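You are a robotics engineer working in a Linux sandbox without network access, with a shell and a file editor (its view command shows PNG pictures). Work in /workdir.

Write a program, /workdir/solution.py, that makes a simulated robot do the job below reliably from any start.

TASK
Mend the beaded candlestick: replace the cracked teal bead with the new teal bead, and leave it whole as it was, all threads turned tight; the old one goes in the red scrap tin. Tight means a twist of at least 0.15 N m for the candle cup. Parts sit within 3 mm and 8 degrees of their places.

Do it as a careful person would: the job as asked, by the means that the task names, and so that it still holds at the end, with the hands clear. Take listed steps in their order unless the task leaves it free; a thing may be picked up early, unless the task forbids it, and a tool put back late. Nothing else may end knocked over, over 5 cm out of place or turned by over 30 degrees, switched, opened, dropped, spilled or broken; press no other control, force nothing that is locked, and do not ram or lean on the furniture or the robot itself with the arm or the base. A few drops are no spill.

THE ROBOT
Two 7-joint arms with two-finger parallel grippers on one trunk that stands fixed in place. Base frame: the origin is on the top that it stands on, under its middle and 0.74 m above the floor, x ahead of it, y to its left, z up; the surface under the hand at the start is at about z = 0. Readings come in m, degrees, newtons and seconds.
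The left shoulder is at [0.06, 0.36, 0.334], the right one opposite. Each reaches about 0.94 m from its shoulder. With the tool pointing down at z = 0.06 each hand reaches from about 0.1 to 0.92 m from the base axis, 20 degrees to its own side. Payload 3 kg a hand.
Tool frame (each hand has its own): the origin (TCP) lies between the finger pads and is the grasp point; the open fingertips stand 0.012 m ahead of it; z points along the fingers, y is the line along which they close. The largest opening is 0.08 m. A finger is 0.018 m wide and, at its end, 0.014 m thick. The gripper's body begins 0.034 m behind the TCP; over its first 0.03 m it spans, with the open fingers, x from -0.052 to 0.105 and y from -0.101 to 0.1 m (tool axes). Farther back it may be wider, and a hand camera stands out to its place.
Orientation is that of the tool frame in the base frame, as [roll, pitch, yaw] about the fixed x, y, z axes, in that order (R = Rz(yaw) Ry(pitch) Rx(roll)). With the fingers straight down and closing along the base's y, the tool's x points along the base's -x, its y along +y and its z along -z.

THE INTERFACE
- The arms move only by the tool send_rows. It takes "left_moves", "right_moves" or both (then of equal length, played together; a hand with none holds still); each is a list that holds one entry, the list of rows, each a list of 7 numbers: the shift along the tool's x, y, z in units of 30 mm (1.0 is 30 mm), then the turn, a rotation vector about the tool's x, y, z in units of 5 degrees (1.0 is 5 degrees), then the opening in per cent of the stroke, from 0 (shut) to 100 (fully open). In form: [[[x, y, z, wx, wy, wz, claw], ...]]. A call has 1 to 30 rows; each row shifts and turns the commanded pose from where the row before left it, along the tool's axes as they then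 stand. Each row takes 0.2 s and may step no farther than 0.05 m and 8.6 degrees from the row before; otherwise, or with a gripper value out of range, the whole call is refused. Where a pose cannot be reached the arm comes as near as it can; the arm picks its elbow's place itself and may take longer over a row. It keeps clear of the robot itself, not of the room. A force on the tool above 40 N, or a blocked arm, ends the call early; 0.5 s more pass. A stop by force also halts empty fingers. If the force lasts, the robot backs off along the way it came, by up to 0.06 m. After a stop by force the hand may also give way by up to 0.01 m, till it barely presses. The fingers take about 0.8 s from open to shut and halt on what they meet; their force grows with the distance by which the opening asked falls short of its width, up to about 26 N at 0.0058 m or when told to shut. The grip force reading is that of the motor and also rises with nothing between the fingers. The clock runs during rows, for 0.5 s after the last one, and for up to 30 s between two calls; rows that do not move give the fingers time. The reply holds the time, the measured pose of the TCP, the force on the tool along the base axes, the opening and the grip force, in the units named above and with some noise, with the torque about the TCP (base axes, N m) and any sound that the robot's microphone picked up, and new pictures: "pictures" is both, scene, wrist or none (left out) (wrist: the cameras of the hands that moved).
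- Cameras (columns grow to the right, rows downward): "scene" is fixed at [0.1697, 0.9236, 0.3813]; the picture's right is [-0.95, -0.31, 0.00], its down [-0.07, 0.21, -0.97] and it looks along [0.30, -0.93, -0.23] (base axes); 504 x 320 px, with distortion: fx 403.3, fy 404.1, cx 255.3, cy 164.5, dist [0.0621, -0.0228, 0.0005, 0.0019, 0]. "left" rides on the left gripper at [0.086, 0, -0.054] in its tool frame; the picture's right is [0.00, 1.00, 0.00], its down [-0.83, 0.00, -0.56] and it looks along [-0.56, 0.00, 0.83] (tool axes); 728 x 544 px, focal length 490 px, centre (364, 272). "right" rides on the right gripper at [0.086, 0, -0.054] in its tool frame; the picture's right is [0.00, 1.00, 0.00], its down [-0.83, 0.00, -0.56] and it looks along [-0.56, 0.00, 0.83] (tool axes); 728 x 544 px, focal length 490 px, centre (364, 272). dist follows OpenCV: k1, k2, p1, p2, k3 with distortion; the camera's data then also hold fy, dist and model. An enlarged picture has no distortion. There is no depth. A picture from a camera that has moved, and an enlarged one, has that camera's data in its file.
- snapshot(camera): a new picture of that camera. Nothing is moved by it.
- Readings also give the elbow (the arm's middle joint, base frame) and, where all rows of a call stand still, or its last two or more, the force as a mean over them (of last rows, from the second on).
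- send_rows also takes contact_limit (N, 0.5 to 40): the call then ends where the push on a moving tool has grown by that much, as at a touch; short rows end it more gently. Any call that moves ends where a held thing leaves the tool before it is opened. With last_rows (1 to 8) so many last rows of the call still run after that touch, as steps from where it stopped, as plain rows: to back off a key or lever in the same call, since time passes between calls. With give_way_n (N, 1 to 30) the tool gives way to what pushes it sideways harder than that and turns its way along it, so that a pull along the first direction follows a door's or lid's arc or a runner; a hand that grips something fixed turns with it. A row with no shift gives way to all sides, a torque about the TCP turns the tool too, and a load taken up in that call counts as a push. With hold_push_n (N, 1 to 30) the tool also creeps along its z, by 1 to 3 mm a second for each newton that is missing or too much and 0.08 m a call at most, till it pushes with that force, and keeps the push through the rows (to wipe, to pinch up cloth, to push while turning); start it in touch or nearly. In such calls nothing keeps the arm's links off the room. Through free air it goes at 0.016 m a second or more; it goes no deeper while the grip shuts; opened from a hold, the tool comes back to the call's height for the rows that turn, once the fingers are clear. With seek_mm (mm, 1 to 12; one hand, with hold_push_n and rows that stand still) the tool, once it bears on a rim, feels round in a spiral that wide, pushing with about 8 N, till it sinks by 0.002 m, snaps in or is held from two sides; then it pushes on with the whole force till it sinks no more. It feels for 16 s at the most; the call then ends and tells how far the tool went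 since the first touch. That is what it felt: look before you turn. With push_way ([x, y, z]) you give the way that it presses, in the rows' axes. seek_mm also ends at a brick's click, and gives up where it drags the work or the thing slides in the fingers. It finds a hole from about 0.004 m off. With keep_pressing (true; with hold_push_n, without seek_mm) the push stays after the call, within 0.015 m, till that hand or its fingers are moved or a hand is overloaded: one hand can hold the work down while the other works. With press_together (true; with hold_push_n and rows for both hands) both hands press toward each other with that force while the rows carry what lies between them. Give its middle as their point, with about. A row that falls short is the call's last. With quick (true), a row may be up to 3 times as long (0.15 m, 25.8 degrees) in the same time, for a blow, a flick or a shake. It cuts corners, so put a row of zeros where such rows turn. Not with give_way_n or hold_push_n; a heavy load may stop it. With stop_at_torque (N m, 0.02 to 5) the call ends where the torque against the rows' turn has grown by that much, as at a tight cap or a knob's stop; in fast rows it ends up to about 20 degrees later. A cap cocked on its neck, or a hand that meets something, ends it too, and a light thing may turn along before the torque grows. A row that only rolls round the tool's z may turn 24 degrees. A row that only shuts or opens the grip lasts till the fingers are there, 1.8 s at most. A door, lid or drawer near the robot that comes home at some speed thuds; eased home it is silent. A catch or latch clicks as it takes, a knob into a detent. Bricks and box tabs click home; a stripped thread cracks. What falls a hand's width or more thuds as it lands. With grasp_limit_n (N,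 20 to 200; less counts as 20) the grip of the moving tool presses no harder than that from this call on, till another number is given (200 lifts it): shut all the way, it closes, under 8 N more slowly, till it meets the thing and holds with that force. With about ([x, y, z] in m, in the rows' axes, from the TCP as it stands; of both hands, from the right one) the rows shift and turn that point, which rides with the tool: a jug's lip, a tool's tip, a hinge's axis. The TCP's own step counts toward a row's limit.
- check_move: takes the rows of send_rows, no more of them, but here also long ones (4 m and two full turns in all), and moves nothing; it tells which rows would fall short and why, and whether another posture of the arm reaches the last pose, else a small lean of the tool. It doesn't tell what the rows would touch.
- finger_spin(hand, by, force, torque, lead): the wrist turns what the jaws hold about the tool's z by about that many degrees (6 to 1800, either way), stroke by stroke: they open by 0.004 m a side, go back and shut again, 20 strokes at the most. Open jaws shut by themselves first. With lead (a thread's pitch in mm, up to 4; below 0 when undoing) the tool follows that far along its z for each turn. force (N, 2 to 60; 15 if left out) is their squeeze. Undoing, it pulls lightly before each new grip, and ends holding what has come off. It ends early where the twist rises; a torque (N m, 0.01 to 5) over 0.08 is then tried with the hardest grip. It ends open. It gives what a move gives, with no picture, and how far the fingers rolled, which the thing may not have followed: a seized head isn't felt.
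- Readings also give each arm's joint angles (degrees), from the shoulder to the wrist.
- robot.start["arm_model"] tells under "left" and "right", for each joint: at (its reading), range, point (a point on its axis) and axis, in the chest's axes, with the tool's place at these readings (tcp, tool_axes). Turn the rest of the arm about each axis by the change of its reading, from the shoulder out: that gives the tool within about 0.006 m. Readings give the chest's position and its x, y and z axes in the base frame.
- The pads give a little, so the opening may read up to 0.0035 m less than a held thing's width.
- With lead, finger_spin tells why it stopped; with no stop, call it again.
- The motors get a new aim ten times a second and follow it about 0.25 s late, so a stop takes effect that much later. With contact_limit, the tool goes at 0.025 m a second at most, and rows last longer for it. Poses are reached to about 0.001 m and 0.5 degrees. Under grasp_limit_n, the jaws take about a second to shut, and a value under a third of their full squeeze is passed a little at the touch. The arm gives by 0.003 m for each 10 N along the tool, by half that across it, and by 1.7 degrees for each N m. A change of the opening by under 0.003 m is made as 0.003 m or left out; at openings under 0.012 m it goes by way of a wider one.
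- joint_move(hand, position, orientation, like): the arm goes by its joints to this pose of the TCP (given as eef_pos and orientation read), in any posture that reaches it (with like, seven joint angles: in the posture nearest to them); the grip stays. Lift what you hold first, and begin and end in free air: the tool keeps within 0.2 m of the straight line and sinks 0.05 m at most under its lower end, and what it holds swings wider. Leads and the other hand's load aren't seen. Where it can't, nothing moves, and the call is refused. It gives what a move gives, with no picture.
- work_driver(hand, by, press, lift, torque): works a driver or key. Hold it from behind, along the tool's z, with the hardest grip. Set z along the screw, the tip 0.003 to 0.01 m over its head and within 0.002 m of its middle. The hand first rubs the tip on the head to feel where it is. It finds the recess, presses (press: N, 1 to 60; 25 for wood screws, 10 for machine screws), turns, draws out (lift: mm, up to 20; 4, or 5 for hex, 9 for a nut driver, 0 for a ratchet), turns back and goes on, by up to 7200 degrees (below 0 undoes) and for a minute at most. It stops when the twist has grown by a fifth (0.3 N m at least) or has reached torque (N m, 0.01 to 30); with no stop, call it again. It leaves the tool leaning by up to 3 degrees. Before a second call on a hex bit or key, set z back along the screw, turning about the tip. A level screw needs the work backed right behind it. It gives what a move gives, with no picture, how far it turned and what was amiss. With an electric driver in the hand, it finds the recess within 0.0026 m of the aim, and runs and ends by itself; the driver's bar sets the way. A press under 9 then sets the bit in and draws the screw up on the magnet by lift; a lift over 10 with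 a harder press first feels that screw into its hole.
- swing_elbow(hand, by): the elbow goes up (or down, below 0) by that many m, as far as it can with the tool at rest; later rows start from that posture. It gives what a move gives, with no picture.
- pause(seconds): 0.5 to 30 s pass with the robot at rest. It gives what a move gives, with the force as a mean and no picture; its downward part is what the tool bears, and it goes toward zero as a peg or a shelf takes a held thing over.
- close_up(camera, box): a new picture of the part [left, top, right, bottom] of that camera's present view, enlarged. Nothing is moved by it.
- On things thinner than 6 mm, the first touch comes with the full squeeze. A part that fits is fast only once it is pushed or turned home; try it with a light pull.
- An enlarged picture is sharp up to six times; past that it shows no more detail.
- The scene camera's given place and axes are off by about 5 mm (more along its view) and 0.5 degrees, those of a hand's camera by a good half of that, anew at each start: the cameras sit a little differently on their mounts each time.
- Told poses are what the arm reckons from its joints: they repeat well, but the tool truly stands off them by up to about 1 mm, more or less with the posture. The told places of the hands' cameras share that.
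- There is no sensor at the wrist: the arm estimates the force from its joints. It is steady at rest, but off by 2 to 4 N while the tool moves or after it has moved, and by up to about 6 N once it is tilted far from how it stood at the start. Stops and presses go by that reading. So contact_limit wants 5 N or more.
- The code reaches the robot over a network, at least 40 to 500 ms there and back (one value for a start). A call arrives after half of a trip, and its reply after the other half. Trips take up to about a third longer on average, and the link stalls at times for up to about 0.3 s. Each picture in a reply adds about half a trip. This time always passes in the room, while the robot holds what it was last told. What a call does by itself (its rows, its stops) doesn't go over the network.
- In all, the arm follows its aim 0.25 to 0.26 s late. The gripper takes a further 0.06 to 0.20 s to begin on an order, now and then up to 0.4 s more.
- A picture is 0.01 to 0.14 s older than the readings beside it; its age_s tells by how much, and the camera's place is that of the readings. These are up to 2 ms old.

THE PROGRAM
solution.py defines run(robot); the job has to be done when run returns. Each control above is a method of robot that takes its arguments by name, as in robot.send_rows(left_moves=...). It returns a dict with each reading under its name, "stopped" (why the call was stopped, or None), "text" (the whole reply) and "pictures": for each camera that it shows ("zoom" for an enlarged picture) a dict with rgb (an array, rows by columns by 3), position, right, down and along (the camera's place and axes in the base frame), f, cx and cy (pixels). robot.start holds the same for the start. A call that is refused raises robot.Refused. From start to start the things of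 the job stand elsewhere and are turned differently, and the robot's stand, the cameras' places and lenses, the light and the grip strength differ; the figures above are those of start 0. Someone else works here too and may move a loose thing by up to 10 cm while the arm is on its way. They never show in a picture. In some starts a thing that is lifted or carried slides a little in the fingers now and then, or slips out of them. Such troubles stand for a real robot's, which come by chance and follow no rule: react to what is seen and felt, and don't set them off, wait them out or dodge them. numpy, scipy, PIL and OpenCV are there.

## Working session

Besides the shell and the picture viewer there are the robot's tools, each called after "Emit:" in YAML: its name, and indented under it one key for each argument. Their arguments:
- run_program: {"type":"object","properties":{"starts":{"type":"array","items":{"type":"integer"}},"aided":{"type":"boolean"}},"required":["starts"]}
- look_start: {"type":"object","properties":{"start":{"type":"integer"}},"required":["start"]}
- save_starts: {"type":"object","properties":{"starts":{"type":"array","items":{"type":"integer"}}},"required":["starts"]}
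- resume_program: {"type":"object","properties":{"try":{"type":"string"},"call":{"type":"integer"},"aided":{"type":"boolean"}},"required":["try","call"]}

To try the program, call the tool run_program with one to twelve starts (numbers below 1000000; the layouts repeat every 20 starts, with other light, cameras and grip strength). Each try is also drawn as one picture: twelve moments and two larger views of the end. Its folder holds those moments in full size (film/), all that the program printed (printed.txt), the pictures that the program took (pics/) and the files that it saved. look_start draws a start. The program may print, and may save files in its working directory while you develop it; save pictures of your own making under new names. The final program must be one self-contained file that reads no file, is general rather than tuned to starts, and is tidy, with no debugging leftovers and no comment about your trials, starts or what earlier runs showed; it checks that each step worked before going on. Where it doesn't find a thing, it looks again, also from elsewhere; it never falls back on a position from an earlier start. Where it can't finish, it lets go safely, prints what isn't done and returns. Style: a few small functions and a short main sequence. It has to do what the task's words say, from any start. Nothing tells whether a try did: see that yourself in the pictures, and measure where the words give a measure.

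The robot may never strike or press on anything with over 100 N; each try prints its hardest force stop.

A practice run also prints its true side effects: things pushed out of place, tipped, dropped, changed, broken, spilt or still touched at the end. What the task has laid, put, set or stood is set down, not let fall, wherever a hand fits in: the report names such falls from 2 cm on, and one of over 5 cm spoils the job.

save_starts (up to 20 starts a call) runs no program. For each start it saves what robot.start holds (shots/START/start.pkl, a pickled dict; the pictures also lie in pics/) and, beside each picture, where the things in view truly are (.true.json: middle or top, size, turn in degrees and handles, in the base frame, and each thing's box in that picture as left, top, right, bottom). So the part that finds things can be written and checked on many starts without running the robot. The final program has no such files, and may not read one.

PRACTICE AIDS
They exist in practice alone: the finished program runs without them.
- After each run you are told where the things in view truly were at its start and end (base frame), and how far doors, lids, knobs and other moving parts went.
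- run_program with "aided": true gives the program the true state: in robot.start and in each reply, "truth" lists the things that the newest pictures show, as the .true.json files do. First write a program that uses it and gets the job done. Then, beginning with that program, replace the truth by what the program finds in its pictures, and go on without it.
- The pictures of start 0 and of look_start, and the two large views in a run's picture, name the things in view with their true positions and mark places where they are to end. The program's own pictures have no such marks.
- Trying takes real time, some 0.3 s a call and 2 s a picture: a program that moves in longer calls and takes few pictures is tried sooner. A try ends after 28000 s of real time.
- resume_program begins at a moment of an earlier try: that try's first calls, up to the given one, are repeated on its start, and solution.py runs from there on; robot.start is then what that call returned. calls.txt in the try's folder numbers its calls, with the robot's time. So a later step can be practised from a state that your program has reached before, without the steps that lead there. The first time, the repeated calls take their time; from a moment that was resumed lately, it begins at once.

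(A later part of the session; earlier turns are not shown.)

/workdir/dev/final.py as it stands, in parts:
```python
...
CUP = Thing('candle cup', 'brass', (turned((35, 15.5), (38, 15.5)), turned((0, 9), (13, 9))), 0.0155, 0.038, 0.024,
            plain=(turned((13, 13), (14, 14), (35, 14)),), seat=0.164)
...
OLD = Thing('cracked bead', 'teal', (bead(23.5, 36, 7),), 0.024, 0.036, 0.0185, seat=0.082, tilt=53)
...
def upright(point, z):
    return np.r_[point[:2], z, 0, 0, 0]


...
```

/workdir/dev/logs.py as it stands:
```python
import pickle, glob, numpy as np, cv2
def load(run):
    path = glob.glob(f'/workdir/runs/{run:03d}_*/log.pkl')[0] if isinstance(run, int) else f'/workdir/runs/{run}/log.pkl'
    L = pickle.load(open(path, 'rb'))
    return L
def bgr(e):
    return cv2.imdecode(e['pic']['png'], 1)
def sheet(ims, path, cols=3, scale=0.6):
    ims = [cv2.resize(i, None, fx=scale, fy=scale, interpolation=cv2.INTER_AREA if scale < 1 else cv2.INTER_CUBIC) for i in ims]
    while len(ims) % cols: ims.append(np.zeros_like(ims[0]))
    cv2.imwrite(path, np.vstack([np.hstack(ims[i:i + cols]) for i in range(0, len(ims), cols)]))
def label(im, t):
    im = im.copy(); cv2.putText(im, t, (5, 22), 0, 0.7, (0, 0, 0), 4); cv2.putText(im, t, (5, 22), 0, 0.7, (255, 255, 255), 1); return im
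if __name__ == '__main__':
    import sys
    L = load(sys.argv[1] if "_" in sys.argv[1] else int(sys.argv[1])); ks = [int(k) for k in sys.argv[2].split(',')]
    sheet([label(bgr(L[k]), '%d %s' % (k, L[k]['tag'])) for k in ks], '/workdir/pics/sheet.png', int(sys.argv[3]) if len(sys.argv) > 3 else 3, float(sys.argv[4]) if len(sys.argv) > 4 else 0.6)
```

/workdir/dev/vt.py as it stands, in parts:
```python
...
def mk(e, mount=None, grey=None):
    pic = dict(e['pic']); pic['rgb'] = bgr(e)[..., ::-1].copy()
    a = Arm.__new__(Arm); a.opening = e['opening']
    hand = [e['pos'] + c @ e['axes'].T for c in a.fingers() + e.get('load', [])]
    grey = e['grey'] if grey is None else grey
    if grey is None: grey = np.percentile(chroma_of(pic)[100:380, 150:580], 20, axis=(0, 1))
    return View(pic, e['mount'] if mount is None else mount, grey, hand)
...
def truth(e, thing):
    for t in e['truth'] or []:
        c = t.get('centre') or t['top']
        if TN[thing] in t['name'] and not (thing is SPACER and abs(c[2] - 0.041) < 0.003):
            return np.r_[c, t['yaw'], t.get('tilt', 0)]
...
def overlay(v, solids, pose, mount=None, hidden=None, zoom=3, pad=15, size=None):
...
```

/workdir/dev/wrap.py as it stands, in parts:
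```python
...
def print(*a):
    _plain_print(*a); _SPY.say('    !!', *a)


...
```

```bash
cd /workdir/runs; awk '/INJECTED drop .*drip pan/{p=1} p' 027_start1/debug.txt | head -50 | sed -e 's/ q\[[^]]*\]//' | cut -c1-240
```

```text
    !! INJECTED drop ('drip pan', 'on') row 4
262 t=512 thread.at_rod.come_over.hover drip pan r[325.0 -16.5 245.1] h248/0 F[0 1 0] Tz0.46 op46.7/0 left the tool ~ pan 341,41,22 t12 y-133
    !! Looking again: the part slipped from the fingers.
263 t=513 take_stock.let_go drip pan r[325.0 -16.5 245.1] h248/0 F[-0 1 0] Tz0.44 op69.8/0  ~ 
264 t=516 take_stock.survey.lookouts  r[340.0 89.3 530.2] h180/27 F[-1 1 -1] Tz0.13 op69.8/0  ~ 
265 SHOT 45 take_stock.survey.lookouts  ~ 
    # find candlestick True [323.4 -16.8  12. ]
    # find scrap tin True [ 363.9 -200.4   12. ]
    # find candle cup True [398.1 118.9  12. ]
266 t=520 take_stock.on_rod.hover drip pan r[323.4 -16.6 245.1] h232/0 F[-1 1 -0] Tz0.23 op69.8/0  ~ 
267 SHOT 46 take_stock.on_rod.hover drip pan ~ 
    # find candlestick True [323.4 -16.2  12. ]
    # lift_of drip pan None
268 t=523 take_stock.seek.lookouts drip pan r[340.0 89.9 529.4] h180/27 F[0 1 -0] Tz0.04 op69.8/0  ~ 
269 SHOT 47 take_stock.seek.lookouts drip pan ~ 
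270 t=526 take_stock.seek.inspect.circle.hover drip pan r[340.5 44.3 245.0] h166/0 F[-0 1 1] Tz0.33 op69.8/0  ~ 
271 SHOT 48 take_stock.seek.inspect.circle.hover drip pan ~ 
272 t=532 take_stock.seek.inspect.circle.hover drip pan r[340.6 44.6 244.7] h25/-0 F[-0 1 -0] Tz0.15 op69.8/0  ~ 
273 t=534 take_stock.seek.inspect.circle.hover drip pan r[340.7 44.5 244.7] h25/-0 F[-0 1 -0] Tz0.15 op69.8/0  ~ 
274 SHOT 49 take_stock.seek.inspect.circle.hover drip pan ~ 
275 t=538 take_stock.seek.inspect.circle.hover drip pan r[340.7 43.8 244.9] h265/-0 F[-2 1 -1] Tz0.42 op69.8/0  ~ 
276 SHOT 50 take_stock.seek.inspect.circle.hover drip pan ~ 
    # inspect drip pan True (array([341.3,  42.9,  20.8]), array([15., 77.]))
    # grip_for drip pan lean [15. 77.]: [215.  25.  25.]
277 t=543 thread.take.pick.come_over.hover drip pan r[341.0 42.2 244.6] h215/-0 F[-1 0 -1] Tz0.26 op77.8/0  ~ 
278 SHOT 51 thread.take.pick.come_over.hover drip pan ~ 
    # find drip pan True [341.   41.7  15.5]
279 t=546 thread.take.pick.descend drip pan r[342.7 43.8 245.4] h215/25 F[-2 0 -0] Tz0.24 op77.8/0  ~ 
280 t=548 thread.take.pick.descend drip pan r[343.3 45.3 85.7] h215/25 F[-0 1 0] Tz0.32 op77.8/0  ~ 
281 SHOT 52 thread.take.pick drip pan ~ 
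    # find drip pan True [341.4  42.6  15.5]
282 t=550 thread.take.pick drip pan r[343.0 45.1 52.7] h215/25 F[-1 1 1] Tz0.28 op77.8/0  ~ 
283 t=552 thread.take.pick.reach drip pan r[342.8 45.5 29.8] h215/25 F[-1 0 0] Tz0.42 op77.8/0 STOP7 touch (line) ~ 
284 t=553 thread.take.pick.reach drip pan r[343.0 45.1 33.9] h215/25 F[-1 0 -2] Tz0.28 op77.8/0  ~ 
285 t=555 thread.take.pick.reach drip pan r[343.3 45.6 29.7] h215/25 F[-1 -0 0] Tz0.24 op77.8/0 STOP3 touch (line) ~ 
286 t=556 thread.take.pick.reach drip pan r[343.0 45.5 33.9] h215/25 F[-1 0 -1] Tz0.21 op77.8/0  ~ 
    !! Looking again: something is in the way of the fingers.
287 t=559 take_stock.survey.lookouts  r[343.0 45.4 245.0] h215/25 F[-1 -1 -1] Tz0.14 op77.8/0  ~ 
288 t=561 take_stock.survey.lookouts  r[339.8 89.2 530.4] h180/27 F[-2 1 -1] Tz0.32 op77.8/0  ~ 
289 SHOT 53 take_stock.survey.lookouts  ~ 
    # find candlestick True [323.4 -17.   12. ]
    # find scrap tin True [ 364.  -200.7   12. ]
    # find drip pan True [339.   40.5  15.5]
    # find candle cup True [398.1 118.7  12. ]
    # grip_for drip pan lean [15. 77.]: [215.  25.  25.]
290 t=564 thread.take.pick.come_over.hover drip pan r[339.0 41.2 245.4] h215/-0 F[-1 1 0] Tz0.22 op77.8/0  ~ 
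291 SHOT 54 thread.take.pick.come_over.hover drip pan ~ 
    # find drip pan True [340.8  41.5  15.5]
292 t=567 thread.take.pick.descend drip pan r[342.9 44.0 244.2] h215/25 F[-2 0 -0] Tz0.38 op77.8/0  ~ 
293 t=569 thread.take.pick.descend drip pan r[342.5 44.3 86.4] h215/25 F[-2 0 -0] Tz0.58 op77.8/0  ~ 
```

```bash
cd /workdir/runs; awk '/# grip_for brass spacer lean \[ 24/{p=1} p' 027_start3/debug.txt | head -16 | sed -e 's/ q\[[^]]*\]//' | cut -c1-240; echo; awk '/# grip_for brass spacer lean \[  22/{p=1} p' 027_start8/debug.txt | head -12 | cut -c1-240; echo;  awk '/# grip_for cracked bead lean \[  3/{p=1} p' 027_start17/debug.txt | head -12 | cut -c1-240; grep -h "40 N\|above" 027_start8/debug.txt 027_start17/debug.txt | cut -c1-300
```

```text
    # grip_for brass spacer lean [ 24. -29.]: [331.  25.  49.]
210 t=422 thread.take.pick.come_over.hover brass spacer r[284.7 -88.4 244.7] h331/0 F[-0 0 1] Tz-0.15 op46.2/0  ~ 
211 SHOT 35 thread.take.pick.come_over.hover brass spacer ~ 
    # find brass spacer True [284.1 -88.4  11.7]
212 t=425 thread.take.pick.descend brass spacer r[284.3 -88.8 245.5] h331/25 F[-1 0 -1] Tz0.07 op46.2/0  ~ 
213 t=427 thread.take.pick.descend brass spacer r[284.0 -88.8 82.5] h331/25 F[-1 -0 -1] Tz0.05 op46.2/0  ~ 
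214 SHOT 36 thread.take.pick brass spacer ~ 
    # find brass spacer True [283.4 -88.   11.7]
215 t=429 thread.take.pick brass spacer r[283.8 -88.5 44.1] h332/25 F[-1 -1 0] Tz0.13 op46.2/0  ~ 
216 t=431 thread.take.pick.reach brass spacer r[283.8 -88.4 27.0] h331/25 F[0 0 0] Tz0.00 op46.2/0 stops so far: 1, the hardest at 40 N / STOP6 the force on the tool passed its limit at 40 N (the readings are from after the stop) (meas) ~ 
217 t=432 thread.take.pick.reach brass spacer r[283.9 -88.5 31.1] h331/25 F[0 1 -1] Tz-0.01 op46.2/0 stops so far: 1, the hardest at 40 N ~ 
218 t=433 thread.take.pick.reach brass spacer r[283.7 -88.2 27.3] h331/25 F[-1 1 0] Tz-0.10 op46.2/0 stops so far: 2, the hardest at 40 N / STOP3 the force on the tool passed its limit at 40 N (the readings are from after the stop) (meas) ~
219 t=434 thread.take.pick.reach brass spacer r[283.6 -88.1 30.6] h331/25 F[0 0 -1] Tz-0.03 op46.2/0 stops so far: 2, the hardest at 40 N ~ 
    !! Looking again: something is in the way of the fingers.
220 t=437 take_stock.survey.lookouts  r[283.3 -88.6 245.5] h331/25 F[-1 0 -1] Tz-0.04 op46.2/0 stops so far: 2, the hardest at 40 N ~ 
221 t=443 take_stock.survey.lookouts  r[340.5 90.5 530.0] h180/27 F[-0 -1 1] Tz-0.12 op46.2/0 stops so far: 2, the hardest at 40 N ~ 

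    # grip_for brass spacer lean [  22. -132.]: [228. -25.  -3.]
271 t=520 thread.take.pick.come_over.hover brass spacer r[480.1 28.6 245.0] h228/-0 F[0 -1 -0] Tz0.27 op45.7/0 q[19 11 24 120 -6 51 -1] stops so far: 1, the hardest at 40 N ~ 
272 SHOT 50 thread.take.pick.come_over.hover brass spacer ~ 
    # find brass spacer True [508.2  28.2   1.2] q[1.0]
273 t=522 thread.take.pick.descend brass spacer r[506.2 26.4 245.1] h228/-25 F[-1 1 -1] Tz-0.07 op45.7/0 q[16 7 25 134 2 15 -10] stops so far: 1, the hardest at 40 N ~ 
274 t=524 thread.take.pick.descend brass spacer r[506.3 25.5 72.9] h228/-25 F[-0 1 -0] Tz0.05 op45.7/0 q[31 30 7 132 -11 -7 -0] stops so far: 1, the hardest at 40 N ~ 
275 SHOT 51 thread.take.pick brass spacer ~ 
    # find brass spacer False [508.2  28.2   1.2] q[0.27, 0.18, 0.0, 0.06, 0.16]
    !! Looking again: the brass spacer is not where it was.
276 t=527 take_stock.survey.lookouts  r[505.0 25.4 244.6] h228/-25 F[-0 1 -2] Tz-0.20 op45.7/0 q[14 7 27 135 2 15 -10] stops so far: 1, the hardest at 40 N ~ 
277 t=530 take_stock.survey.lookouts  r[339.5 90.2 530.0] h180/27 F[1 -1 -2] Tz0.17 op45.7/0 q[22 8 30 80 18 109 56] stops so far: 1, the hardest at 40 N ~ 
278 SHOT 52 take_stock.survey.lookouts  ~ 

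    # grip_for cracked bead lean [  3. -65.]: [199. -25. -25.]
228 t=482 scrap.take.pick.come_over.hover cracked bead r[376.7 110.9 244.4] h199/0 F[1 0 1] Tz-0.05 op67.8/0 q[15 12 42 120 -11 51 45] stops so far: 1, the hardest at 40 N ~ 
229 SHOT 43 scrap.take.pick.come_over.hover cracked bead ~ 
    # find cracked bead False [406.2 110.7   1.3] q[0.34, 0.4, 0.26, 0.11]
    !! Looking again: the cracked bead is not where it was.
230 t=485 take_stock.survey.lookouts  r[339.2 89.1 529.6] h180/27 F[1 1 1] Tz-0.04 op67.8/0 q[12 9 42 81 17 108 57] stops so far: 1, the hardest at 40 N ~ 
231 SHOT 44 take_stock.survey.lookouts  ~ 
    # find candlestick True [319.7 128.6  12. ] q[1.0]
    # find scrap tin True [279.3 -31.5  12. ] q[0.99]
    # find new bead True [230.3 222.1  12. ] q[1.0]
    # find drip pan True [ 340.8 -124.1   12. ] q[1.0]
    # find cracked bead True [405.1 110.8   1.3] q[0.47, 0.47, 0.26]
156 t=295 park.take.pick brass spacer r[409.4 98.0 65.2] h235/-0 F[-0 -1 2] Tz0.06 op46.1/0 q[28 33 24 120 -24 32 14] stops so far: 1, the hardest at 40 N / STOP3 the force on the tool passed its limit at 40 N (the readings are from after the stop) (meas) ~ cracked 331,186,100 t0 y-130
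157 t=296 park.take.pick.reach brass spacer r[409.9 98.3 63.8] h235/-1 F[0 -0 -1] Tz-0.06 op46.1/0 q[27 33 24 120 -24 31 14] stops so far: 1, the hardest at 40 N / STOP4 touch (line) ~ 
158 t=297 park.take.pick.reach brass spacer r[409.1 98.0 68.0] h234/-0 F[-1 -0 -0] Tz-0.07 op46.1/0 q[28 32 24 120 -24 32 15] stops so far: 1, the hardest at 40 N ~ 
159 t=298 park.take.pick.reach brass spacer r[408.9 98.8 67.5] h234/-0 F[0 -0 1] Tz0.04 op46.1/0 q[28 32 24 120 -24 32 15] stops so far: 1, the hardest at 40 N / STOP3 touch (line) ~ 
160 t=300 park.take.pick.reach brass spacer r[408.0 98.5 71.7] h234/-0 F[0 -0 -1] Tz0.01 op46.1/0 q[28 32 24 121 -24 32 15] stops so far: 1, the hardest at 40 N ~ 
161 t=302 take_stock.survey.lookouts  r[408.3 98.8 245.4] h235/-0 F[-0 0 -2] Tz0.04 op46.1/0 q[21 12 33 119 -8 51 4] stops so far: 1, the hardest at 40 N ~ 
162 t=305 take_stock.survey.lookouts  r[340.4 89.7 529.9] h180/27 F[1 1 -0] Tz0.10 op46.1/0 q[21 8 31 80 18 109 56] stops so far: 1, the hardest at 40 N ~ 
164 t=308 park.take.pick.come_over.hover brass spacer r[408.4 99.5 245.1] h198/0 F[-1 0 -1] Tz0.23 op46.1/0 q[24 12 29 118 -7 51 40] stops so far: 1, the hardest at 40 N ~ 
166 t=310 park.take.pick.descend brass spacer r[410.4 97.8 245.1] h198/25 F[1 0 -1] Tz0.25 op46.1/0 q[23 25 30 99 2 80 34] stops so far: 1, the hardest at 40 N ~ 
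167 t=313 park.take.pick.descend brass spacer r[410.0 100.2 87.4] h198/25 F[0 1 -0] Tz0.32 op46.1/0 q[25 40 27 102 -5 63 35] stops so far: 1, the hardest at 40 N ~ 
169 t=314 park.take.pick brass spacer r[410.7 97.8 40.6] h198/25 F[-0 1 0] Tz0.48 op46.1/0 q[26 45 26 101 -6 59 35] stops so far: 1, the hardest at 40 N ~ 
170 t=316 park.take.pick.reach brass spacer r[409.9 99.1 27.5] h198/25 F[1 1 0] Tz0.52 op46.1/0 q[27 46 25 101 -7 58 35] stops so far: 1, the hardest at 40 N ~ 
171 t=317 park.take.pick.reach brass spacer r[410.8 98.2 27.6] h198/25 F[1 1 -0] Tz0.47 op46.1/0 q[27 46 25 101 -7 58 35] stops so far: 1, the hardest at 40 N ~ 
172 t=319 park.take.pick.grasp brass spacer r[410.8 98.2 27.6] h198/25 F[1 0 -0] Tz0.47 op24.5/21 q[27 46 25 101 -7 58 35] stops so far: 1, the hardest at 40 N ~ 
173 t=320 park.take.pick brass spacer r[409.9 98.5 72.4] h198/25 F[0 -0 -1] Tz0.05 op24.5/21 q[26 41 26 102 -5 62 35] stops so far: 1, the hardest at 40 N ~ spacer 407,97,62 t0 y-144
174 t=323 park.set_down.come_over.hover brass spacer r[410.0 98.5 244.8] h198/25 F[1 -1 -0] Tz0.21 op24.5/21 q[22 26 30 99 1 80 34] stops so far: 1, the hardest at 40 N ~ spacer 407,97,234 t0 y-144
175 t=326 park.set_down.come_over.hover brass spacer r[363.8 -131.8 244.7] h147/-0 F[-1 1 -2] Tz-0.07 op24.5/21 q[13 -24 25 155 14 47 60] stops so far: 1, the hardest at 40 N ~ spacer 365,-133,234 t25 y166
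177 t=328 park.set_down.lay.descend brass spacer r[365.5 -133.2 245.7] h142/25 F[0 0 -1] Tz0.23 op24.5/21 q[14 -16 13 149 30 62 47] stops so far: 1, the hardest at 40 N ~ spacer 363,-132,235 t0 y160
178 t=331 park.set_down.lay.descend brass spacer r[365.7 -134.6 57.1] h142/25 F[-1 -0 -0] Tz0.38 op24.5/21 q[15 14 16 150 39 32 33] stops so far: 1, the hardest at 40 N ~ spacer 363,-133,47 t0 y160
179 t=334 park.set_down.lay brass spacer r[364.6 -133.6 27.5] h142/25 F[-1 -1 0] Tz0.33 op24.5/22 q[15 20 16 149 41 27 30] stops so far: 1, the hardest at 40 N / STOP12 touch (line) ~ spacer 362,-132,17 t0 y160
180 t=335 park.set_down.lay.let_go brass spacer r[364.6 -133.6 27.4] h142/25 F[-1 -0 -0] Tz0.34 op37.4/0 q[15 20 16 149 41 27 30] stops so far: 1, the hardest at 40 N ~ 
181 t=336 park.set_down.lay brass spacer r[365.7 -133.8 87.9] h142/25 F[-0 0 -1] Tz0.12 op37.4/0 q[15 8 15 151 37 36 36] stops so far: 1, the hardest at 40 N ~ 
183 t=339 scrap.take.take_off.at_rod.come_over.hover cracked bead r[365.1 -133.4 244.6] h142/25 F[0 -0 0] Tz0.05 op37.4/0 q[14 -16 13 149 30 62 47] stops so far: 1, the hardest at 40 N ~ 
184 t=342 scrap.take.take_off.at_rod.come_over.hover cracked bead r[331.7 188.9 244.3] h174/-0 F[-1 0 -2] Tz0.05 op37.4/0 q[35 19 31 110 -12 54 78] stops so far: 1, the hardest at 40 N ~ 
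186 t=345 scrap.take.take_off.descend cracked bead r[334.4 186.6 245.9] h154/53 F[-0 0 -1] Tz0.48 op67.7/0 q[15 30 41 105 36 67 60] stops so far: 1, the hardest at 40 N ~ 
187 t=346 scrap.take.take_off.descend cracked bead r[333.2 186.5 199.5] h154/53 F[-0 -0 0] Tz0.54 op67.7/0 q[16 35 39 106 35 63 58] stops so far: 1, the hardest at 40 N ~ 
188 t=351 scrap.take.take_off.reach cracked bead r[333.8 185.7 102.5] h154/53 F[0 0 1] Tz0.73 op67.7/0 q[20 45 36 105 32 56 53] stops so far: 1, the hardest at 40 N ~ 
189 t=352 scrap.take.take_off.reach cracked bead r[333.3 186.8 102.7] h154/53 F[-1 0 1] Tz0.64 op67.7/0 q[20 45 36 105 32 56 53] stops so far: 1, the hardest at 40 N ~ 
190 t=354 scrap.take.take_off.grasp cracked bead r[333.2 186.5 103.3] h154/53 F[-2 -3 1] Tz0.50 op46.8/21 q[20 45 36 105 32 56 53] stops so far: 1, the hardest at 40 N ~ foot 331,186,93 t0 y-132 | cracked 331,187,100 t0 y-130
191 t=358 scrap.take.take_off cracked bead r[333.3 186.7 208.4] h154/53 F[-0 1 -2] Tz0.25 op46.4/21 q[16 34 39 106 35 64 58] stops so far: 1, the hardest at 40 N ~ cracked 333,186,203 t2 y-130
192 t=359 scrap.come_over.hover  r[333.7 186.8 245.0] h154/53 F[0 -1 -0] Tz0.20 op46.4/21 q[16 30 40 105 36 67 60] stops so far: 1, the hardest at 40 N ~ cracked 333,186,239 t2 y-130
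193 t=365 scrap.come_over.hover  r[339.4 37.8 245.3] h311/-0 F[-1 0 -2] Tz0.09 op46.4/20 q[7 -6 47 137 6 47 -80] stops so far: 1, the hardest at 40 N ~ cracked 337,40,241 t52 y33
195 t=367 scrap.lay.descend  r[338.5 38.2 244.7] h311/20 F[0 1 -2] Tz0.00 op46.4/20 q[7 -0 53 132 -22 58 -56] stops so far: 1, the hardest at 40 N ~ cracked 337,39,240 t32 y30
196 t=369 scrap.lay.descend  r[339.7 36.9 90.5] h311/20 F[-2 -0 -1] Tz0.17 op46.4/21 q[14 26 44 132 -52 50 -32] stops so far: 1, the hardest at 40 N ~ cracked 338,38,85 t32 y30
197 t=373 scrap.lay  r[339.0 38.2 42.2] h311/20 F[0 0 1] Tz0.08 op46.4/20 q[19 33 39 129 -60 48 -26] stops so far: 1, the hardest at 40 N / STOP16 touch (line) ~ cracked 337,39,37 t32 y30
198 t=374 scrap.lay.let_go cracked bead r[339.0 38.2 42.1] h311/20 F[0 0 -0] Tz0.09 op59.4/0 q[19 33 39 129 -60 48 -26] stops so far: 1, the hardest at 40 N ~ cracked 337,38,37 t34 y30
199 t=376 scrap.lay  r[338.3 36.8 119.6] h311/20 F[-1 -0 -1] Tz0.07 op59.4/0 q[12 21 47 133 -47 50 -36] stops so far: 1, the hardest at 40 N ~ 
201 t=379 thread.take.pick.come_over.hover new bead r[337.7 37.7 245.9] h311/20 F[-0 1 -2] Tz-0.15 op67.7/0 q[6 -0 55 132 -22 58 -57] stops so far: 1, the hardest at 40 N ~ 
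202 t=381 thread.take.pick.come_over.hover new bead r[338.7 280.5 244.0] h301/0 F[-0 -0 -1] Tz0.05 op67.7/0 q[30 42 49 86 -33 68 -37] stops so far: 1, the hardest at 40 N ~ 
204 t=383 thread.take.pick.descend new bead r[337.0 281.4 245.4] h301/25 F[0 1 -1] Tz0.10 op67.7/0 q[50 50 37 63 -43 96 -36] stops so far: 1, the hardest at 40 N ~ 
205 t=386 thread.take.pick.descend new bead r[336.9 281.6 94.1] h301/25 F[1 1 -1] Tz-0.03 op67.7/0 q[50 60 35 67 -48 83 -31] stops so far: 1, the hardest at 40 N ~ 
207 t=387 thread.take.pick new bead r[337.4 280.5 66.6] h301/25 F[-0 1 -1] Tz0.17 op67.7/0 q[51 62 34 67 -48 81 -30] stops so far: 1, the hardest at 40 N ~ 
208 t=389 thread.take.pick.reach new bead r[336.6 281.7 34.6] h301/25 F[-0 0 -1] Tz0.16 op67.7/0 q[52 66 32 65 -49 80 -30] stops so far: 1, the hardest at 40 N ~ 
209 t=391 thread.take.pick.reach new bead r[336.5 280.7 34.2] h301/25 F[0 1 0] Tz-0.01 op67.7/0 q[52 66 32 65 -49 79 -30] stops so far: 1, the hardest at 40 N ~ 
210 t=392 thread.take.pick.grasp new bead r[336.3 280.7 34.0] h302/25 F[1 1 0] Tz-0.06 op46.4/21 q[52 66 32 66 -49 79 -30] stops so far: 1, the hardest at 40 N ~ 
211 t=394 thread.take.pick new bead r[337.0 280.6 79.0] h302/25 F[-1 -0 -2] Tz0.01 op46.4/21 q[51 61 33 68 -48 82 -31] stops so far: 1, the hardest at 40 N ~ new 338,278,75 t0 y-89
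212 t=397 thread.park.set_down.come_over.hover new bead r[337.3 280.9 245.0] h302/25 F[0 1 -2] Tz-0.05 op46.4/21 q[50 50 37 63 -43 96 -36] stops so far: 1, the hardest at 40 N ~ new 339,278,241 t0 y-89
213 t=400 thread.park.set_down.come_over.hover new bead r[394.3 -86.2 245.2] h264/0 F[-0 1 -2] Tz0.26 op46.4/21 q[1 -16 38 146 13 47 -55] stops so far: 1, the hardest at 40 N ~ new 394,-88,240 t25 y-129
215 t=402 thread.park.set_down.lay.descend new bead r[395.0 -85.0 245.0] h264/25 F[-0 -0 -2] Tz0.08 op46.4/21 q[-4 -3 49 133 -14 69 -32] stops so far: 1, the hardest at 40 N ~ new 395,-88,241 t0 y-126
216 t=404 thread.park.set_down.lay.descend new bead r[393.7 -84.4 63.8] h264/25 F[0 -0 -2] Tz0.17 op46.4/21 q[3 27 40 134 -42 55 -8] stops so far: 1, the hardest at 40 N ~ new 393,-88,60 t0 y-126
217 t=408 thread.park.set_down.lay new bead r[395.2 -85.3 33.9] h264/25 F[0 1 0] Tz0.16 op46.4/20 q[5 32 37 132 -46 53 -5] stops so far: 1, the hardest at 40 N / STOP13 touch (line) ~ new 395,-89,30 t0 y-126
218 t=409 thread.park.set_down.lay.let_go new bead r[395.2 -85.3 33.8] h264/25 F[0 1 0] Tz0.14 op60.5/0 q[5 32 37 132 -46 53 -5] stops so far: 1, the hardest at 40 N ~ 
219 t=410 thread.park.set_down.lay new bead r[394.0 -84.8 94.1] h264/25 F[0 0 -1] Tz-0.10 op60.5/0 q[1 22 43 134 -37 56 -12] stops so far: 1, the hardest at 40 N ~ 
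221 t=413 thread.pick.come_over.hover new bead r[394.1 -84.1 245.1] h264/25 F[2 0 -2] Tz0.09 op68.4/0 q[-4 -3 49 133 -14 69 -32] stops so far: 1, the hardest at 40 N ~ 
222 t=417 thread.pick.come_over.hover new bead r[395.8 -86.9 244.7] h149/0 F[-0 0 -1] Tz0.02 op68.4/0 q[-13 -20 53 146 21 49 54] stops so far: 1, the hardest at 40 N ~ 
224 t=421 thread.pick.descend new bead r[395.8 -90.2 244.8] h99/53 F[-2 0 1] Tz0.11 op68.4/0 q[-11 -15 34 153 79 61 48] stops so far: 1, the hardest at 40 N ~ 
225 t=423 thread.pick.descend new bead r[395.3 -89.7 92.8] h99/53 F[-2 -1 1] Tz0.17 op68.4/0 q[-12 17 37 148 87 41 23] stops so far: 1, the hardest at 40 N ~ 
227 t=425 thread.pick new bead r[396.3 -90.8 66.7] h99/53 F[-2 0 1] Tz0.25 op68.4/0 q[-11 23 35 146 88 38 19] stops so far: 1, the hardest at 40 N ~ 
228 t=427 thread.pick.reach new bead r[396.8 -91.1 32.8] h99/53 F[-2 0 1] Tz0.17 op68.4/0 q[-10 30 33 143 89 36 14] stops so far: 1, the hardest at 40 N ~ 
229 t=428 thread.pick.reach new bead r[396.8 -91.1 33.0] h99/53 F[-2 0 1] Tz0.16 op68.4/0 q[-10 30 33 143 89 36 14] stops so far: 1, the hardest at 40 N ~ 
230 t=430 thread.pick.grasp new bead r[396.7 -91.0 33.0] h99/53 F[-2 0 1] Tz0.16 op47.2/21 q[-10 30 33 143 89 36 14] stops so far: 1, the hardest at 40 N ~ new 396,-89,30 t0 y-127
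231 t=432 thread.pick new bead r[395.9 -91.0 77.8] h99/53 F[-1 1 -1] Tz-0.10 op47.2/21 q[-11 20 36 147 87 40 21] stops so far: 1, the hardest at 40 N ~ new 395,-89,75 t0 y-127
232 t=434 thread.at_rod.come_over.hover new bead r[395.5 -90.4 245.6] h99/53 F[-1 -1 -2] Tz0.08 op47.2/21 q[-12 -16 35 153 79 61 48] stops so far: 1, the hardest at 40 N ~ new 394,-88,243 t0 y-127
< truncated lines 106-125 >
...0 N ~ 
258 t=492 take_stock.survey.lookouts  r[339.0 90.1 529.5] h180/27 F[1 0 -1] Tz0.13 op37.8/0 q[27 8 25 81 18 109 56] stops so far: 1, the hardest at 40 N ~ 
260 t=496 take_stock.on_rod.hover brass spacer r[332.1 189.5 244.9] h244/-0 F[0 0 -0] Tz0.16 op37.8/0 q[34 19 32 110 -12 54 8] stops so far: 1, the hardest at 40 N ~ 
262 t=499 take_stock.seek.lookouts brass spacer r[338.7 90.5 530.3] h180/27 F[0 0 -3] Tz0.07 op37.8/0 q[27 8 25 80 18 109 56] stops so far: 1, the hardest at 40 N ~ 
264 t=502 take_stock.seek.inspect.circle.hover brass spacer r[481.5 27.6 245.8] h153/-0 F[-1 -1 -2] Tz0.04 op37.8/0 q[25 10 18 120 -5 51 73] stops so far: 1, the hardest at 40 N ~ 
266 t=509 take_stock.seek.inspect.circle.hover brass spacer r[479.7 28.2 245.3] h11/0 F[-0 -0 1] Tz0.09 op37.8/0 q[6 12 38 120 -10 51 -141] stops so far: 1, the hardest at 40 N ~ 
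267 t=510 take_stock.seek.inspect.circle.hover brass spacer r[479.5 28.3 245.2] h11/1 F[-0 -0 1] Tz0.08 op37.8/0 q[6 12 38 120 -10 51 -141] stops so far: 1, the hardest at 40 N ~ 
269 t=515 take_stock.seek.inspect.circle.hover brass spacer r[479.6 27.7 245.4] h251/0 F[1 0 -1] Tz0.11 op37.8/0 q[17 11 26 120 -6 51 -24] stops so far: 1, the hardest at 40 N ~ 
271 t=520 thread.take.pick.come_over.hover brass spacer r[480.1 28.6 245.0] h228/-0 F[0 -1 -0] Tz0.27 op45.7/0 q[19 11 24 120 -6 51 -1] stops so far: 1, the hardest at 40 N ~ 
273 t=522 thread.take.pick.descend brass spacer r[506.2 26.4 245.1] h228/-25 F[-1 1 -1] Tz-0.07 op45.7/0 q[16 7 25 134 2 15 -10] stops so far: 1, the hardest at 40 N ~ 
274 t=524 thread.take.pick.descend brass spacer r[506.3 25.5 72.9] h228/-25 F[-0 1 -0] Tz0.05 op45.7/0 q[31 30 7 132 -11 -7 -0] stops so far: 1, the hardest at 40 N ~ 
276 t=527 take_stock.survey.lookouts  r[505.0 25.4 244.6] h228/-25 F[-0 1 -2] Tz-0.20 op45.7/0 q[14 7 27 135 2 15 -10] stops so far: 1, the hardest at 40 N ~ 
277 t=530 take_stock.survey.lookouts  r[339.5 90.2 530.0] h180/27 F[1 -1 -2] Tz0.17 op45.7/0 q[22 8 30 80 18 109 56] stops so far: 1, the hardest at 40 N ~ 
279 t=534 thread.take.pick.come_over.hover brass spacer r[480.8 29.0 245.1] h228/0 F[-0 -0 -2] Tz0.29 op45.7/0 q[17 11 27 119 -6 51 -1] stops so far: 1, the hardest at 40 N ~ 
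281 t=536 thread.take.pick.descend brass spacer r[506.2 25.4 244.9] h228/-25 F[-1 1 -1] Tz0.11 op45.7/0 q[13 7 27 134 -0 15 -8] stops so far: 1, the hardest at 40 N ~ 
282 t=538 thread.take.pick.descend brass spacer r[505.8 25.6 72.8] h228/-25 F[-1 -0 -0] Tz0.08 op45.7/0 q[32 30 5 132 -16 -7 4] stops so far: 1, the hardest at 40 N ~ 
284 t=541 take_stock.survey.lookouts  r[504.8 26.3 245.2] h228/-25 F[-2 0 -1] Tz-0.13 op45.7/0 q[12 7 29 134 -1 15 -8] stops so far: 1, the hardest at 40 N ~ 
285 t=544 take_stock.survey.lookouts  r[340.2 89.6 529.6] h180/27 F[-0 0 0] Tz0.39 op45.7/0 q[20 8 33 80 17 109 56] stops so far: 1, the hardest at 40 N ~ 
287 t=548 thread.take.pick.come_over.hover brass spacer r[480.0 29.0 245.3] h228/0 F[-1 0 -1] Tz0.25 op45.7/0 q[10 12 34 119 -9 51 1] stops so far: 1, the hardest at 40 N ~ 
289 t=550 thread.take.pick.descend brass spacer r[506.1 25.9 244.7] h228/-25 F[-2 1 -0] Tz-0.11 op45.7/0 q[6 7 34 134 -2 15 -7] stops so far: 1, the hardest at 40 N ~ 
290 t=552 thread.take.pick.descend brass spacer r[506.1 25.7 72.6] h228/-25 F[0 1 -0] Tz0.08 op45.7/0 q[31 31 6 132 -22 -7 10] stops so far: 1, the hardest at 40 N ~ 
292 t=555 take_stock.survey.lookouts  r[505.7 25.7 244.7] h228/-25 F[-1 0 -0] Tz-0.02 op45.7/0 q[4 7 36 134 -3 15 -6] stops so far: 1, the hardest at 40 N ~ 
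293 t=558 take_stock.survey.lookouts  r[339.5 89.9 530.3] h180/27 F[-0 -1 -2] Tz0.19 op45.7/0 q[14 9 40 80 16 108 57] stops so far: 1, the hardest at 40 N ~ 
295 t=561 thread.take.pick.come_over.hover brass spacer r[480.5 29.2 244.7] h228/-0 F[-0 0 -1] Tz0.05 op45.7/0 q[4 13 40 119 -11 51 2] stops so far: 1, the hardest at 40 N ~ 
297 t=564 thread.take.pick.descend brass spacer r[506.1 25.5 245.1] h228/-25 F[-2 1 -1] Tz0.03 op45.7/0 q[-1 8 41 134 -6 15 -4] stops so far: 1, the hardest at 40 N ~ 
298 t=566 thread.take.pick.descend brass spacer r[505.2 24.6 71.9] h228/-25 F[1 0 -1] Tz0.16 op45.7/0 q[31 31 4 131 -31 -7 17] stops so far: 1, the hardest at 40 N ~ 
300 t=569 take_stock.survey.lookouts  r[505.5 26.0 245.3] h228/-25 F[-1 0 -2] Tz-0.05 op45.7/0 q[-2 8 42 134 -6 15 -3] stops so far: 1, the hardest at 40 N ~ 
301 t=572 take_stock.survey.lookouts  r[339.1 90.7 529.4] h180/27 F[1 -1 -1] Tz0.28 op45.7/0 q[8 10 47 80 15 108 58] stops so far: 1, the hardest at 40 N ~ 
303 t=575 thread.take.pick.come_over.hover brass spacer r[480.4 28.7 245.5] h228/-0 F[0 1 -1] Tz-0.02 op45.7/0 q[-1 14 46 119 -12 52 4] stops so far: 1, the hardest at 40 N ~ 
305 t=577 thread.take.pick.descend brass spacer r[505.6 25.1 244.7] h228/-25 F[-1 0 -0] Tz-0.11 op45.7/0 q[-6 9 46 134 -9 15 -2] stops so far: 1, the hardest at 40 N ~ 
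306 t=580 thread.take.pick.descend brass spacer r[505.4 24.7 72.9] h228/-25 F[-0 -1 -0] Tz0.05 op45.7/0 q[29 31 5 130 -37 -6 22] stops so far: 1, the hardest at 40 N ~ 
308 t=582 take_stock.survey.lookouts  r[505.1 25.4 245.2] h228/-25 F[-0 -0 -2] Tz0.03 op45.7/0 q[-10 9 50 134 -11 15 -0] stops so far: 1, the hardest at 40 N ~ 
309 t=586 take_stock.survey.lookouts  r[340.0 90.7 528.7] h180/27 F[0 0 -1] Tz0.18 op45.7/0 q[-2 13 59 81 12 107 60] stops so far: 1, the hardest at 40 N ~ 
311 t=589 thread.take.pick.come_over.hover brass spacer r[479.7 28.9 245.7] h228/0 F[-1 -1 0] Tz0.13 op45.7/0 q[-10 17 55 119 -17 53 7] stops so far: 1, the hardest at 40 N ~ 
313 t=591 thread.take.pick.descend brass spacer r[505.5 25.5 245.3] h228/-25 F[-1 -0 -1] Tz0.03 op45.7/0 q[-17 11 56 134 -16 16 4] stops so far: 1, the hardest at 40 N ~ 
314 t=594 thread.take.pick.descend brass spacer r[505.9 24.8 72.8] h228/-25 F[-0 0 -0] Tz0.15 op45.7/0 q[28 32 5 128 -50 -5 35] stops so far: 1, the hardest at 40 N ~ 
316 t=596 take_stock.survey.lookouts  r[505.4 25.4 244.3] h228/-25 F[-0 -0 -0] Tz-0.11 op45.7/0 q[-17 11 56 134 -19 16 6] stops so far: 1, the hardest at 40 N ~ 
317 t=600 take_stock.survey.lookouts  r[340.0 91.1 530.0] h180/27 F[0 1 -1] Tz0.15 op45.7/0 q[-8 16 68 80 9 107 63] stops so far: 1, the hardest at 40 N ~ 
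319 t=603 thread.take.pick.come_over.hover brass spacer r[480.6 28.2 245.4] h228/0 F[0 -0 -1] Tz-0.02 op45.7/0 q[-17 21 63 119 -23 54 11] stops so far: 1, the hardest at 40 N ~ 
321 t=605 thread.take.pick.descend brass spacer r[505.0 26.3 244.5] h228/-25 F[-0 0 -1] Tz-0.01 op45.7/0 q[-26 15 64 133 -29 18 13] stops so far: 1, the hardest at 40 N ~ 
322 t=607 thread.take.pick.descend brass spacer r[506.2 25.6 72.9] h228/-25 F[-0 1 -1] Tz-0.05 op45.7/0 q[17 33 14 124 -71 -0 51] stops so far: 1, the hardest at 40 N ~ 
324 t=610 withdraw  r[506.3 25.3 244.7] h228/-25 F[-0 1 -1] Tz-0.10 op45.7/0 q[-25 14 63 133 -27 17 11] stops so far: 1, the hardest at 40 N ~ 
325 t=613 withdraw  r[338.9 91.6 529.8] h180/27 F[2 1 -0] Tz0.20 op45.7/0 q[-72 -20 106 78 37 117 42] stops so far: 1, the hardest at 40 N ~ 
188 t=388 park.take.pick.reach brass spacer r[177.5 66.8 26.9] h175/25 F[1 0 1] Tz-0.02 op46.1/0 q[34 29 33 141 20 24 51] stops so far: 1, the hardest at 40 N / STOP5 the force on the tool passed its limit at 40 N (the readings are from after the stop) (meas) ~ 
189 t=389 park.take.pick.reach brass spacer r[177.3 66.9 26.8] h175/25 F[1 -0 4] Tz-0.02 op46.2/0 q[34 29 33 141 20 24 51] stops so far: 1, the hardest at 40 N ~ 
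190 t=391 park.take.pick.grasp brass spacer r[176.6 67.3 26.8] h175/25 F[2 1 4] Tz-0.01 op24.8/21 q[34 29 33 141 20 24 52] stops so far: 1, the hardest at 40 N ~ spacer 175,68,17 t0 y-119
191 t=393 park.take.pick brass spacer r[176.4 66.3 68.9] h175/25 F[2 0 -1] Tz-0.15 op24.8/21 q[32 21 36 142 22 30 51] stops so far: 1, the hardest at 40 N ~ spacer 175,67,59 t0 y-119
192 t=396 park.set_down.come_over.hover brass spacer r[176.7 66.0 245.4] h175/25 F[2 1 -0] Tz-0.01 op24.8/21 q[27 -8 39 139 33 61 51] stops so far: 1, the hardest at 40 N ~ spacer 175,67,236 t0 y-119
193 t=403 park.set_down.come_over.hover brass spacer r[218.2 120.8 244.4] h34/2 F[1 1 1] Tz-0.05 op24.8/21 q[35 -2 37 134 -1 45 -142] stops so far: 1, the hardest at 40 N ~ spacer 216,120,235 t22 y102
194 t=405 park.set_down.come_over.hover brass spacer r[222.4 126.3 245.0] h56/0 F[1 1 1] Tz0.06 op24.8/21 q[35 1 37 132 -0 48 -165] stops so far: 1, the hardest at 40 N ~ spacer 221,124,235 t25 y125
196 t=407 park.set_down.lay.descend brass spacer r[221.2 124.7 244.4] h57/25 F[1 -0 1] Tz0.06 op24.8/20 q[32 -7 40 149 -10 13 -155] stops so far: 1, the hardest at 40 N ~ spacer 222,126,235 t0 y123
197 t=410 park.set_down.lay.descend brass spacer r[221.1 124.2 59.4] h57/25 F[2 0 1] Tz0.24 op24.8/21 q[32 30 31 133 -107 16 -76] stops so far: 1, the hardest at 40 N ~ spacer 222,126,50 t0 y123
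198 t=414 park.set_down.lay brass spacer r[221.2 125.1 27.0] h57/25 F[0 1 1] Tz0.07 op24.8/21 q[33 35 31 130 -114 18 -70] stops so far: 1, the hardest at 40 N / STOP15 touch (line) ~ spacer 222,127,17 t0 y123
199 t=415 park.set_down.lay.let_go brass spacer r[220.4 124.3 26.9] h57/25 F[1 2 0] Tz0.08 op37.8/0 q[33 35 31 130 -114 18 -70] stops so far: 1, the hardest at 40 N ~ spacer 222,126,17 t0 y123
200 t=416 park.set_down.lay brass spacer r[221.3 124.6 88.5] h57/25 F[1 0 -1] Tz-0.01 op37.8/0 q[32 24 31 136 -99 13 -82] stops so far: 1, the hardest at 40 N ~ 
202 t=419 scrap.take.take_off.at_rod.come_over.hover cracked bead r[221.2 124.0 245.5] h57/25 F[1 1 -0] Tz0.10 op37.8/0 q[28 -8 44 149 -5 13 -158] stops so far: 1, the hardest at 40 N ~ 
203 t=424 scrap.take.take_off.at_rod.come_over.hover cracked bead r[319.6 128.6 244.9] h272/0 F[0 1 0] Tz-0.13 op37.8/0 q[13 11 50 123 -10 50 -23] stops so far: 1, the hardest at 40 N ~ 
205 t=428 scrap.take.take_off.descend cracked bead r[319.0 130.6 244.7] h272/53 F[3 1 1] Tz-0.46 op67.8/0 q[46 45 35 75 -35 121 -10] stops so far: 1, the hardest at 40 N ~ 
206 t=430 scrap.take.take_off.descend cracked bead r[319.5 131.6 199.7] h272/53 F[2 1 1] Tz-0.45 op67.8/0 q[46 48 34 76 -35 116 -9] stops so far: 1, the hardest at 40 N ~ 
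207 t=434 scrap.take.take_off.reach cracked bead r[319.0 131.7 103.5] h272/53 F[2 1 1] Tz-0.28 op67.8/0 q[46 56 33 77 -38 109 -6] stops so far: 1, the hardest at 40 N ~ 
208 t=436 scrap.take.take_off.reach cracked bead r[319.1 131.5 102.5] h272/53 F[2 1 0] Tz-0.26 op67.8/0 q[46 56 33 77 -38 109 -6] stops so far: 1, the hardest at 40 N ~ 
209 t=438 scrap.take.take_off.grasp cracked bead r[319.5 131.4 102.4] h272/53 F[2 1 1] Tz-0.29 op46.7/21 q[46 56 33 76 -38 109 -6] stops so far: 1, the hardest at 40 N ~ foot 320,128,93 t0 y-96
210 t=442 scrap.take.take_off cracked bead r[319.1 131.1 207.8] h272/53 F[2 2 -0] Tz-0.52 op46.7/21 q[46 47 34 76 -35 117 -9] stops so far: 1, the hardest at 40 N ~ cracked 319,128,205 t0 y-96
211 t=443 scrap.come_over.hover  r[319.4 130.7 244.5] h272/53 F[2 2 -0] Tz-0.53 op46.7/20 q[46 44 35 75 -34 120 -10] stops so far: 1, the hardest at 40 N ~ cracked 320,127,242 t0 y-96
213 t=448 scrap.come_over.hover  r[283.8 -13.3 245.2] h239/6 F[1 1 1] Tz0.01 op35.8/0 q[18 -17 40 146 13 54 -12] stops so far: 1, the hardest at 40 N / left the tool ~ cracked 408,110,18 t0 y168
214 t=449 take_stock.let_go cracked bead r[283.8 -13.3 245.1] h239/6 F[1 1 2] Tz0.00 op59.8/0 q[18 -17 40 146 13 54 -12] stops so far: 1, the hardest at 40 N ~ 
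215 t=452 take_stock.survey.lookouts  r[340.3 89.4 530.2] h180/27 F[2 0 1] Tz-0.13 op59.8/0 q[13 9 41 81 16 108 57] stops so far: 1, the hardest at 40 N ~ 
217 t=456 take_stock.on_rod.hover cracked bead r[319.8 129.8 245.5] h242/0 F[2 2 0] Tz-0.05 op59.8/0 q[15 10 48 123 -10 50 7] stops so far: 1, the hardest at 40 N ~ 
219 t=459 take_stock.seek.lookouts cracked bead r[339.6 89.0 530.0] h180/27 F[1 0 1] Tz-0.07 op59.8/0 q[12 9 41 81 17 108 57] stops so far: 1, the hardest at 40 N ~ 
221 t=462 take_stock.seek.inspect.circle.hover cracked bead r[376.5 110.6 245.5] h166/-0 F[1 1 1] Tz0.05 op59.8/0 q[19 11 38 121 -9 51 76] stops so far: 1, the hardest at 40 N ~ 
223 t=470 take_stock.seek.inspect.circle.hover cracked bead r[376.9 110.8 245.8] h24/0 F[1 0 1] Tz-0.10 op59.8/0 q[-12 27 73 119 -32 56 -126] stops so far: 1, the hardest at 40 N ~ 
224 t=471 take_stock.seek.inspect.circle.hover cracked bead r[376.9 110.8 245.9] h24/0 F[1 0 1] Tz-0.09 op59.8/0 q[-12 27 73 119 -32 56 -126] stops so far: 1, the hardest at 40 N ~ 
226 t=476 take_stock.seek.inspect.circle.hover cracked bead r[375.1 109.7 243.9] h264/-0 F[1 -0 0] Tz0.09 op59.8/0 q[6 14 52 121 -14 51 -17] stops so far: 1, the hardest at 40 N ~ 
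228 t=482 scrap.take.pick.come_over.hover cracked bead r[376.7 110.9 244.4] h199/0 F[1 0 1] Tz-0.05 op67.8/0 q[15 12 42 120 -11 51 45] stops so far: 1, the hardest at 40 N ~ 
230 t=485 take_stock.survey.lookouts  r[339.2 89.1 529.6] h180/27 F[1 1 1] Tz-0.04 op67.8/0 q[12 9 42 81 17 108 57] stops so far: 1, the hardest at 40 N ~ 
232 t=489 scrap.take.pick.come_over.hover cracked bead r[375.9 111.4 245.3] h198/-0 F[1 0 2] Tz0.05 op67.8/0 q[13 12 45 120 -12 51 46] stops so far: 1, the hardest at 40 N ~ 
234 t=492 take_stock.survey.lookouts  r[339.4 89.1 530.4] h180/27 F[1 0 -1] Tz-0.11 op67.8/0 q[10 9 44 81 16 108 58] stops so far: 1, the hardest at 40 N ~ 
236 t=496 scrap.take.pick.come_over.hover cracked bead r[376.3 110.8 245.7] h199/-0 F[1 1 -0] Tz-0.01 op67.8/0 q[16 12 42 120 -10 51 45] stops so far: 1, the hardest at 40 N ~ 
238 t=499 take_stock.survey.lookouts  r[339.7 89.4 528.9] h180/27 F[2 1 0] Tz-0.15 op67.8/0 q[12 9 41 81 16 108 57] stops so far: 1, the hardest at 40 N ~ 
240 t=502 scrap.take.pick.come_over.hover cracked bead r[376.4 110.2 245.3] h198/-0 F[0 0 0] Tz-0.05 op67.8/0 q[13 12 44 120 -11 51 46] stops so far: 1, the hardest at 40 N ~ 
242 t=506 take_stock.survey.lookouts  r[340.5 88.6 529.7] h180/27 F[2 -0 0] Tz-0.12 op67.8/0 q[10 9 44 81 16 108 57] stops so far: 1, the hardest at 40 N ~ 
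244 t=509 scrap.take.pick.come_over.hover cracked bead r[375.7 111.0 245.7] h199/-0 F[1 2 0] Tz0.01 op67.8/0 q[12 12 45 121 -11 51 45] stops so far: 1, the hardest at 40 N ~ 
246 t=513 take_stock.survey.lookouts  r[339.4 89.8 529.7] h180/27 F[2 -1 -0] Tz-0.17 op67.8/0 q[10 9 45 81 16 108 58] stops so far: 1, the hardest at 40 N ~ 
248 t=516 scrap.take.pick.come_over.hover cracked bead r[376.4 109.7 245.0] h199/-0 F[0 1 0] Tz0.06 op67.8/0 q[15 12 42 121 -10 51 45] stops so far: 1, the hardest at 40 N ~ 
250 t=520 take_stock.survey.lookouts  r[339.9 90.1 529.9] h180/27 F[1 -0 0] Tz-0.08 op67.8/0 q[12 9 42 80 16 108 57] stops so far: 1, the hardest at 40 N ~ 
252 t=523 scrap.take.pick.come_over.hover cracked bead r[376.3 111.1 245.1] h199/-0 F[1 0 2] Tz0.01 op67.8/0 q[13 12 45 120 -11 51 45] stops so far: 1, the hardest at 40 N ~ 
254 t=526 withdraw  r[340.5 89.2 530.1] h180/27 F[2 1 0] Tz-0.07 op67.8/0 q[10 9 44 81 16 108 58] stops so far: 1, the hardest at 40 N ~ 
```

```bash
cd /workdir/dev; cat > t23.py <<'EOF'
from vt import *
def true_pose(part, t):
    """pose from truth (centre, yaw, tilt); the azimuth of the lean is unknown"""
    return t
ims=[]
for run, part in (('027_start2', CUP), ('027_start4', CUP), ('027_start17', OLD)):
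    L = load(run)
    idx = [i for i,e in enumerate(L) if 'inspect' in e['tag'] and part.name in e['tag']][:3]
    for i in idx + [idx[-1]+1]:
        e = L[i]; t = truth(e, part); v = mk(e)
        pose = upright(t, t[2]-part.height/2)
        sol = [(part.colour, p) for p in part.pieces+part.plain]
        print(run, i, t)
        ims.append(overlay(v, sol, pose, size=300))
cv2.imwrite('/tmp/a.png', np.concatenate([np.concatenate(ims[i:i+4],1) for i in range(0,12,4)],0))
EOF
python3 t23.py
```

```text
027_start2 52 [   0.344    0.042    0.031 -138.       0.   ]
027_start2 53 [   0.344    0.042    0.031 -138.       0.   ]
027_start2 54 [   0.344    0.042    0.031 -138.       0.   ]
027_start2 55 [   0.344    0.042    0.031 -138.       0.   ]
027_start4 12 [  0.344   0.243   0.031 103.      0.   ]
027_start4 13 [  0.344   0.243   0.031 103.      0.   ]
027_start4 14 [  0.344   0.243   0.031 103.      0.   ]
027_start4 15 [  0.344   0.243   0.031 103.      0.   ]
027_start17 40 [  0.408   0.11    0.018 168.      0.   ]
027_start17 41 [  0.408   0.11    0.018 168.      0.   ]
027_start17 42 [  0.408   0.11    0.018 168.      0.   ]
027_start17 43 [  0.408   0.11    0.018 168.      0.   ]
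```

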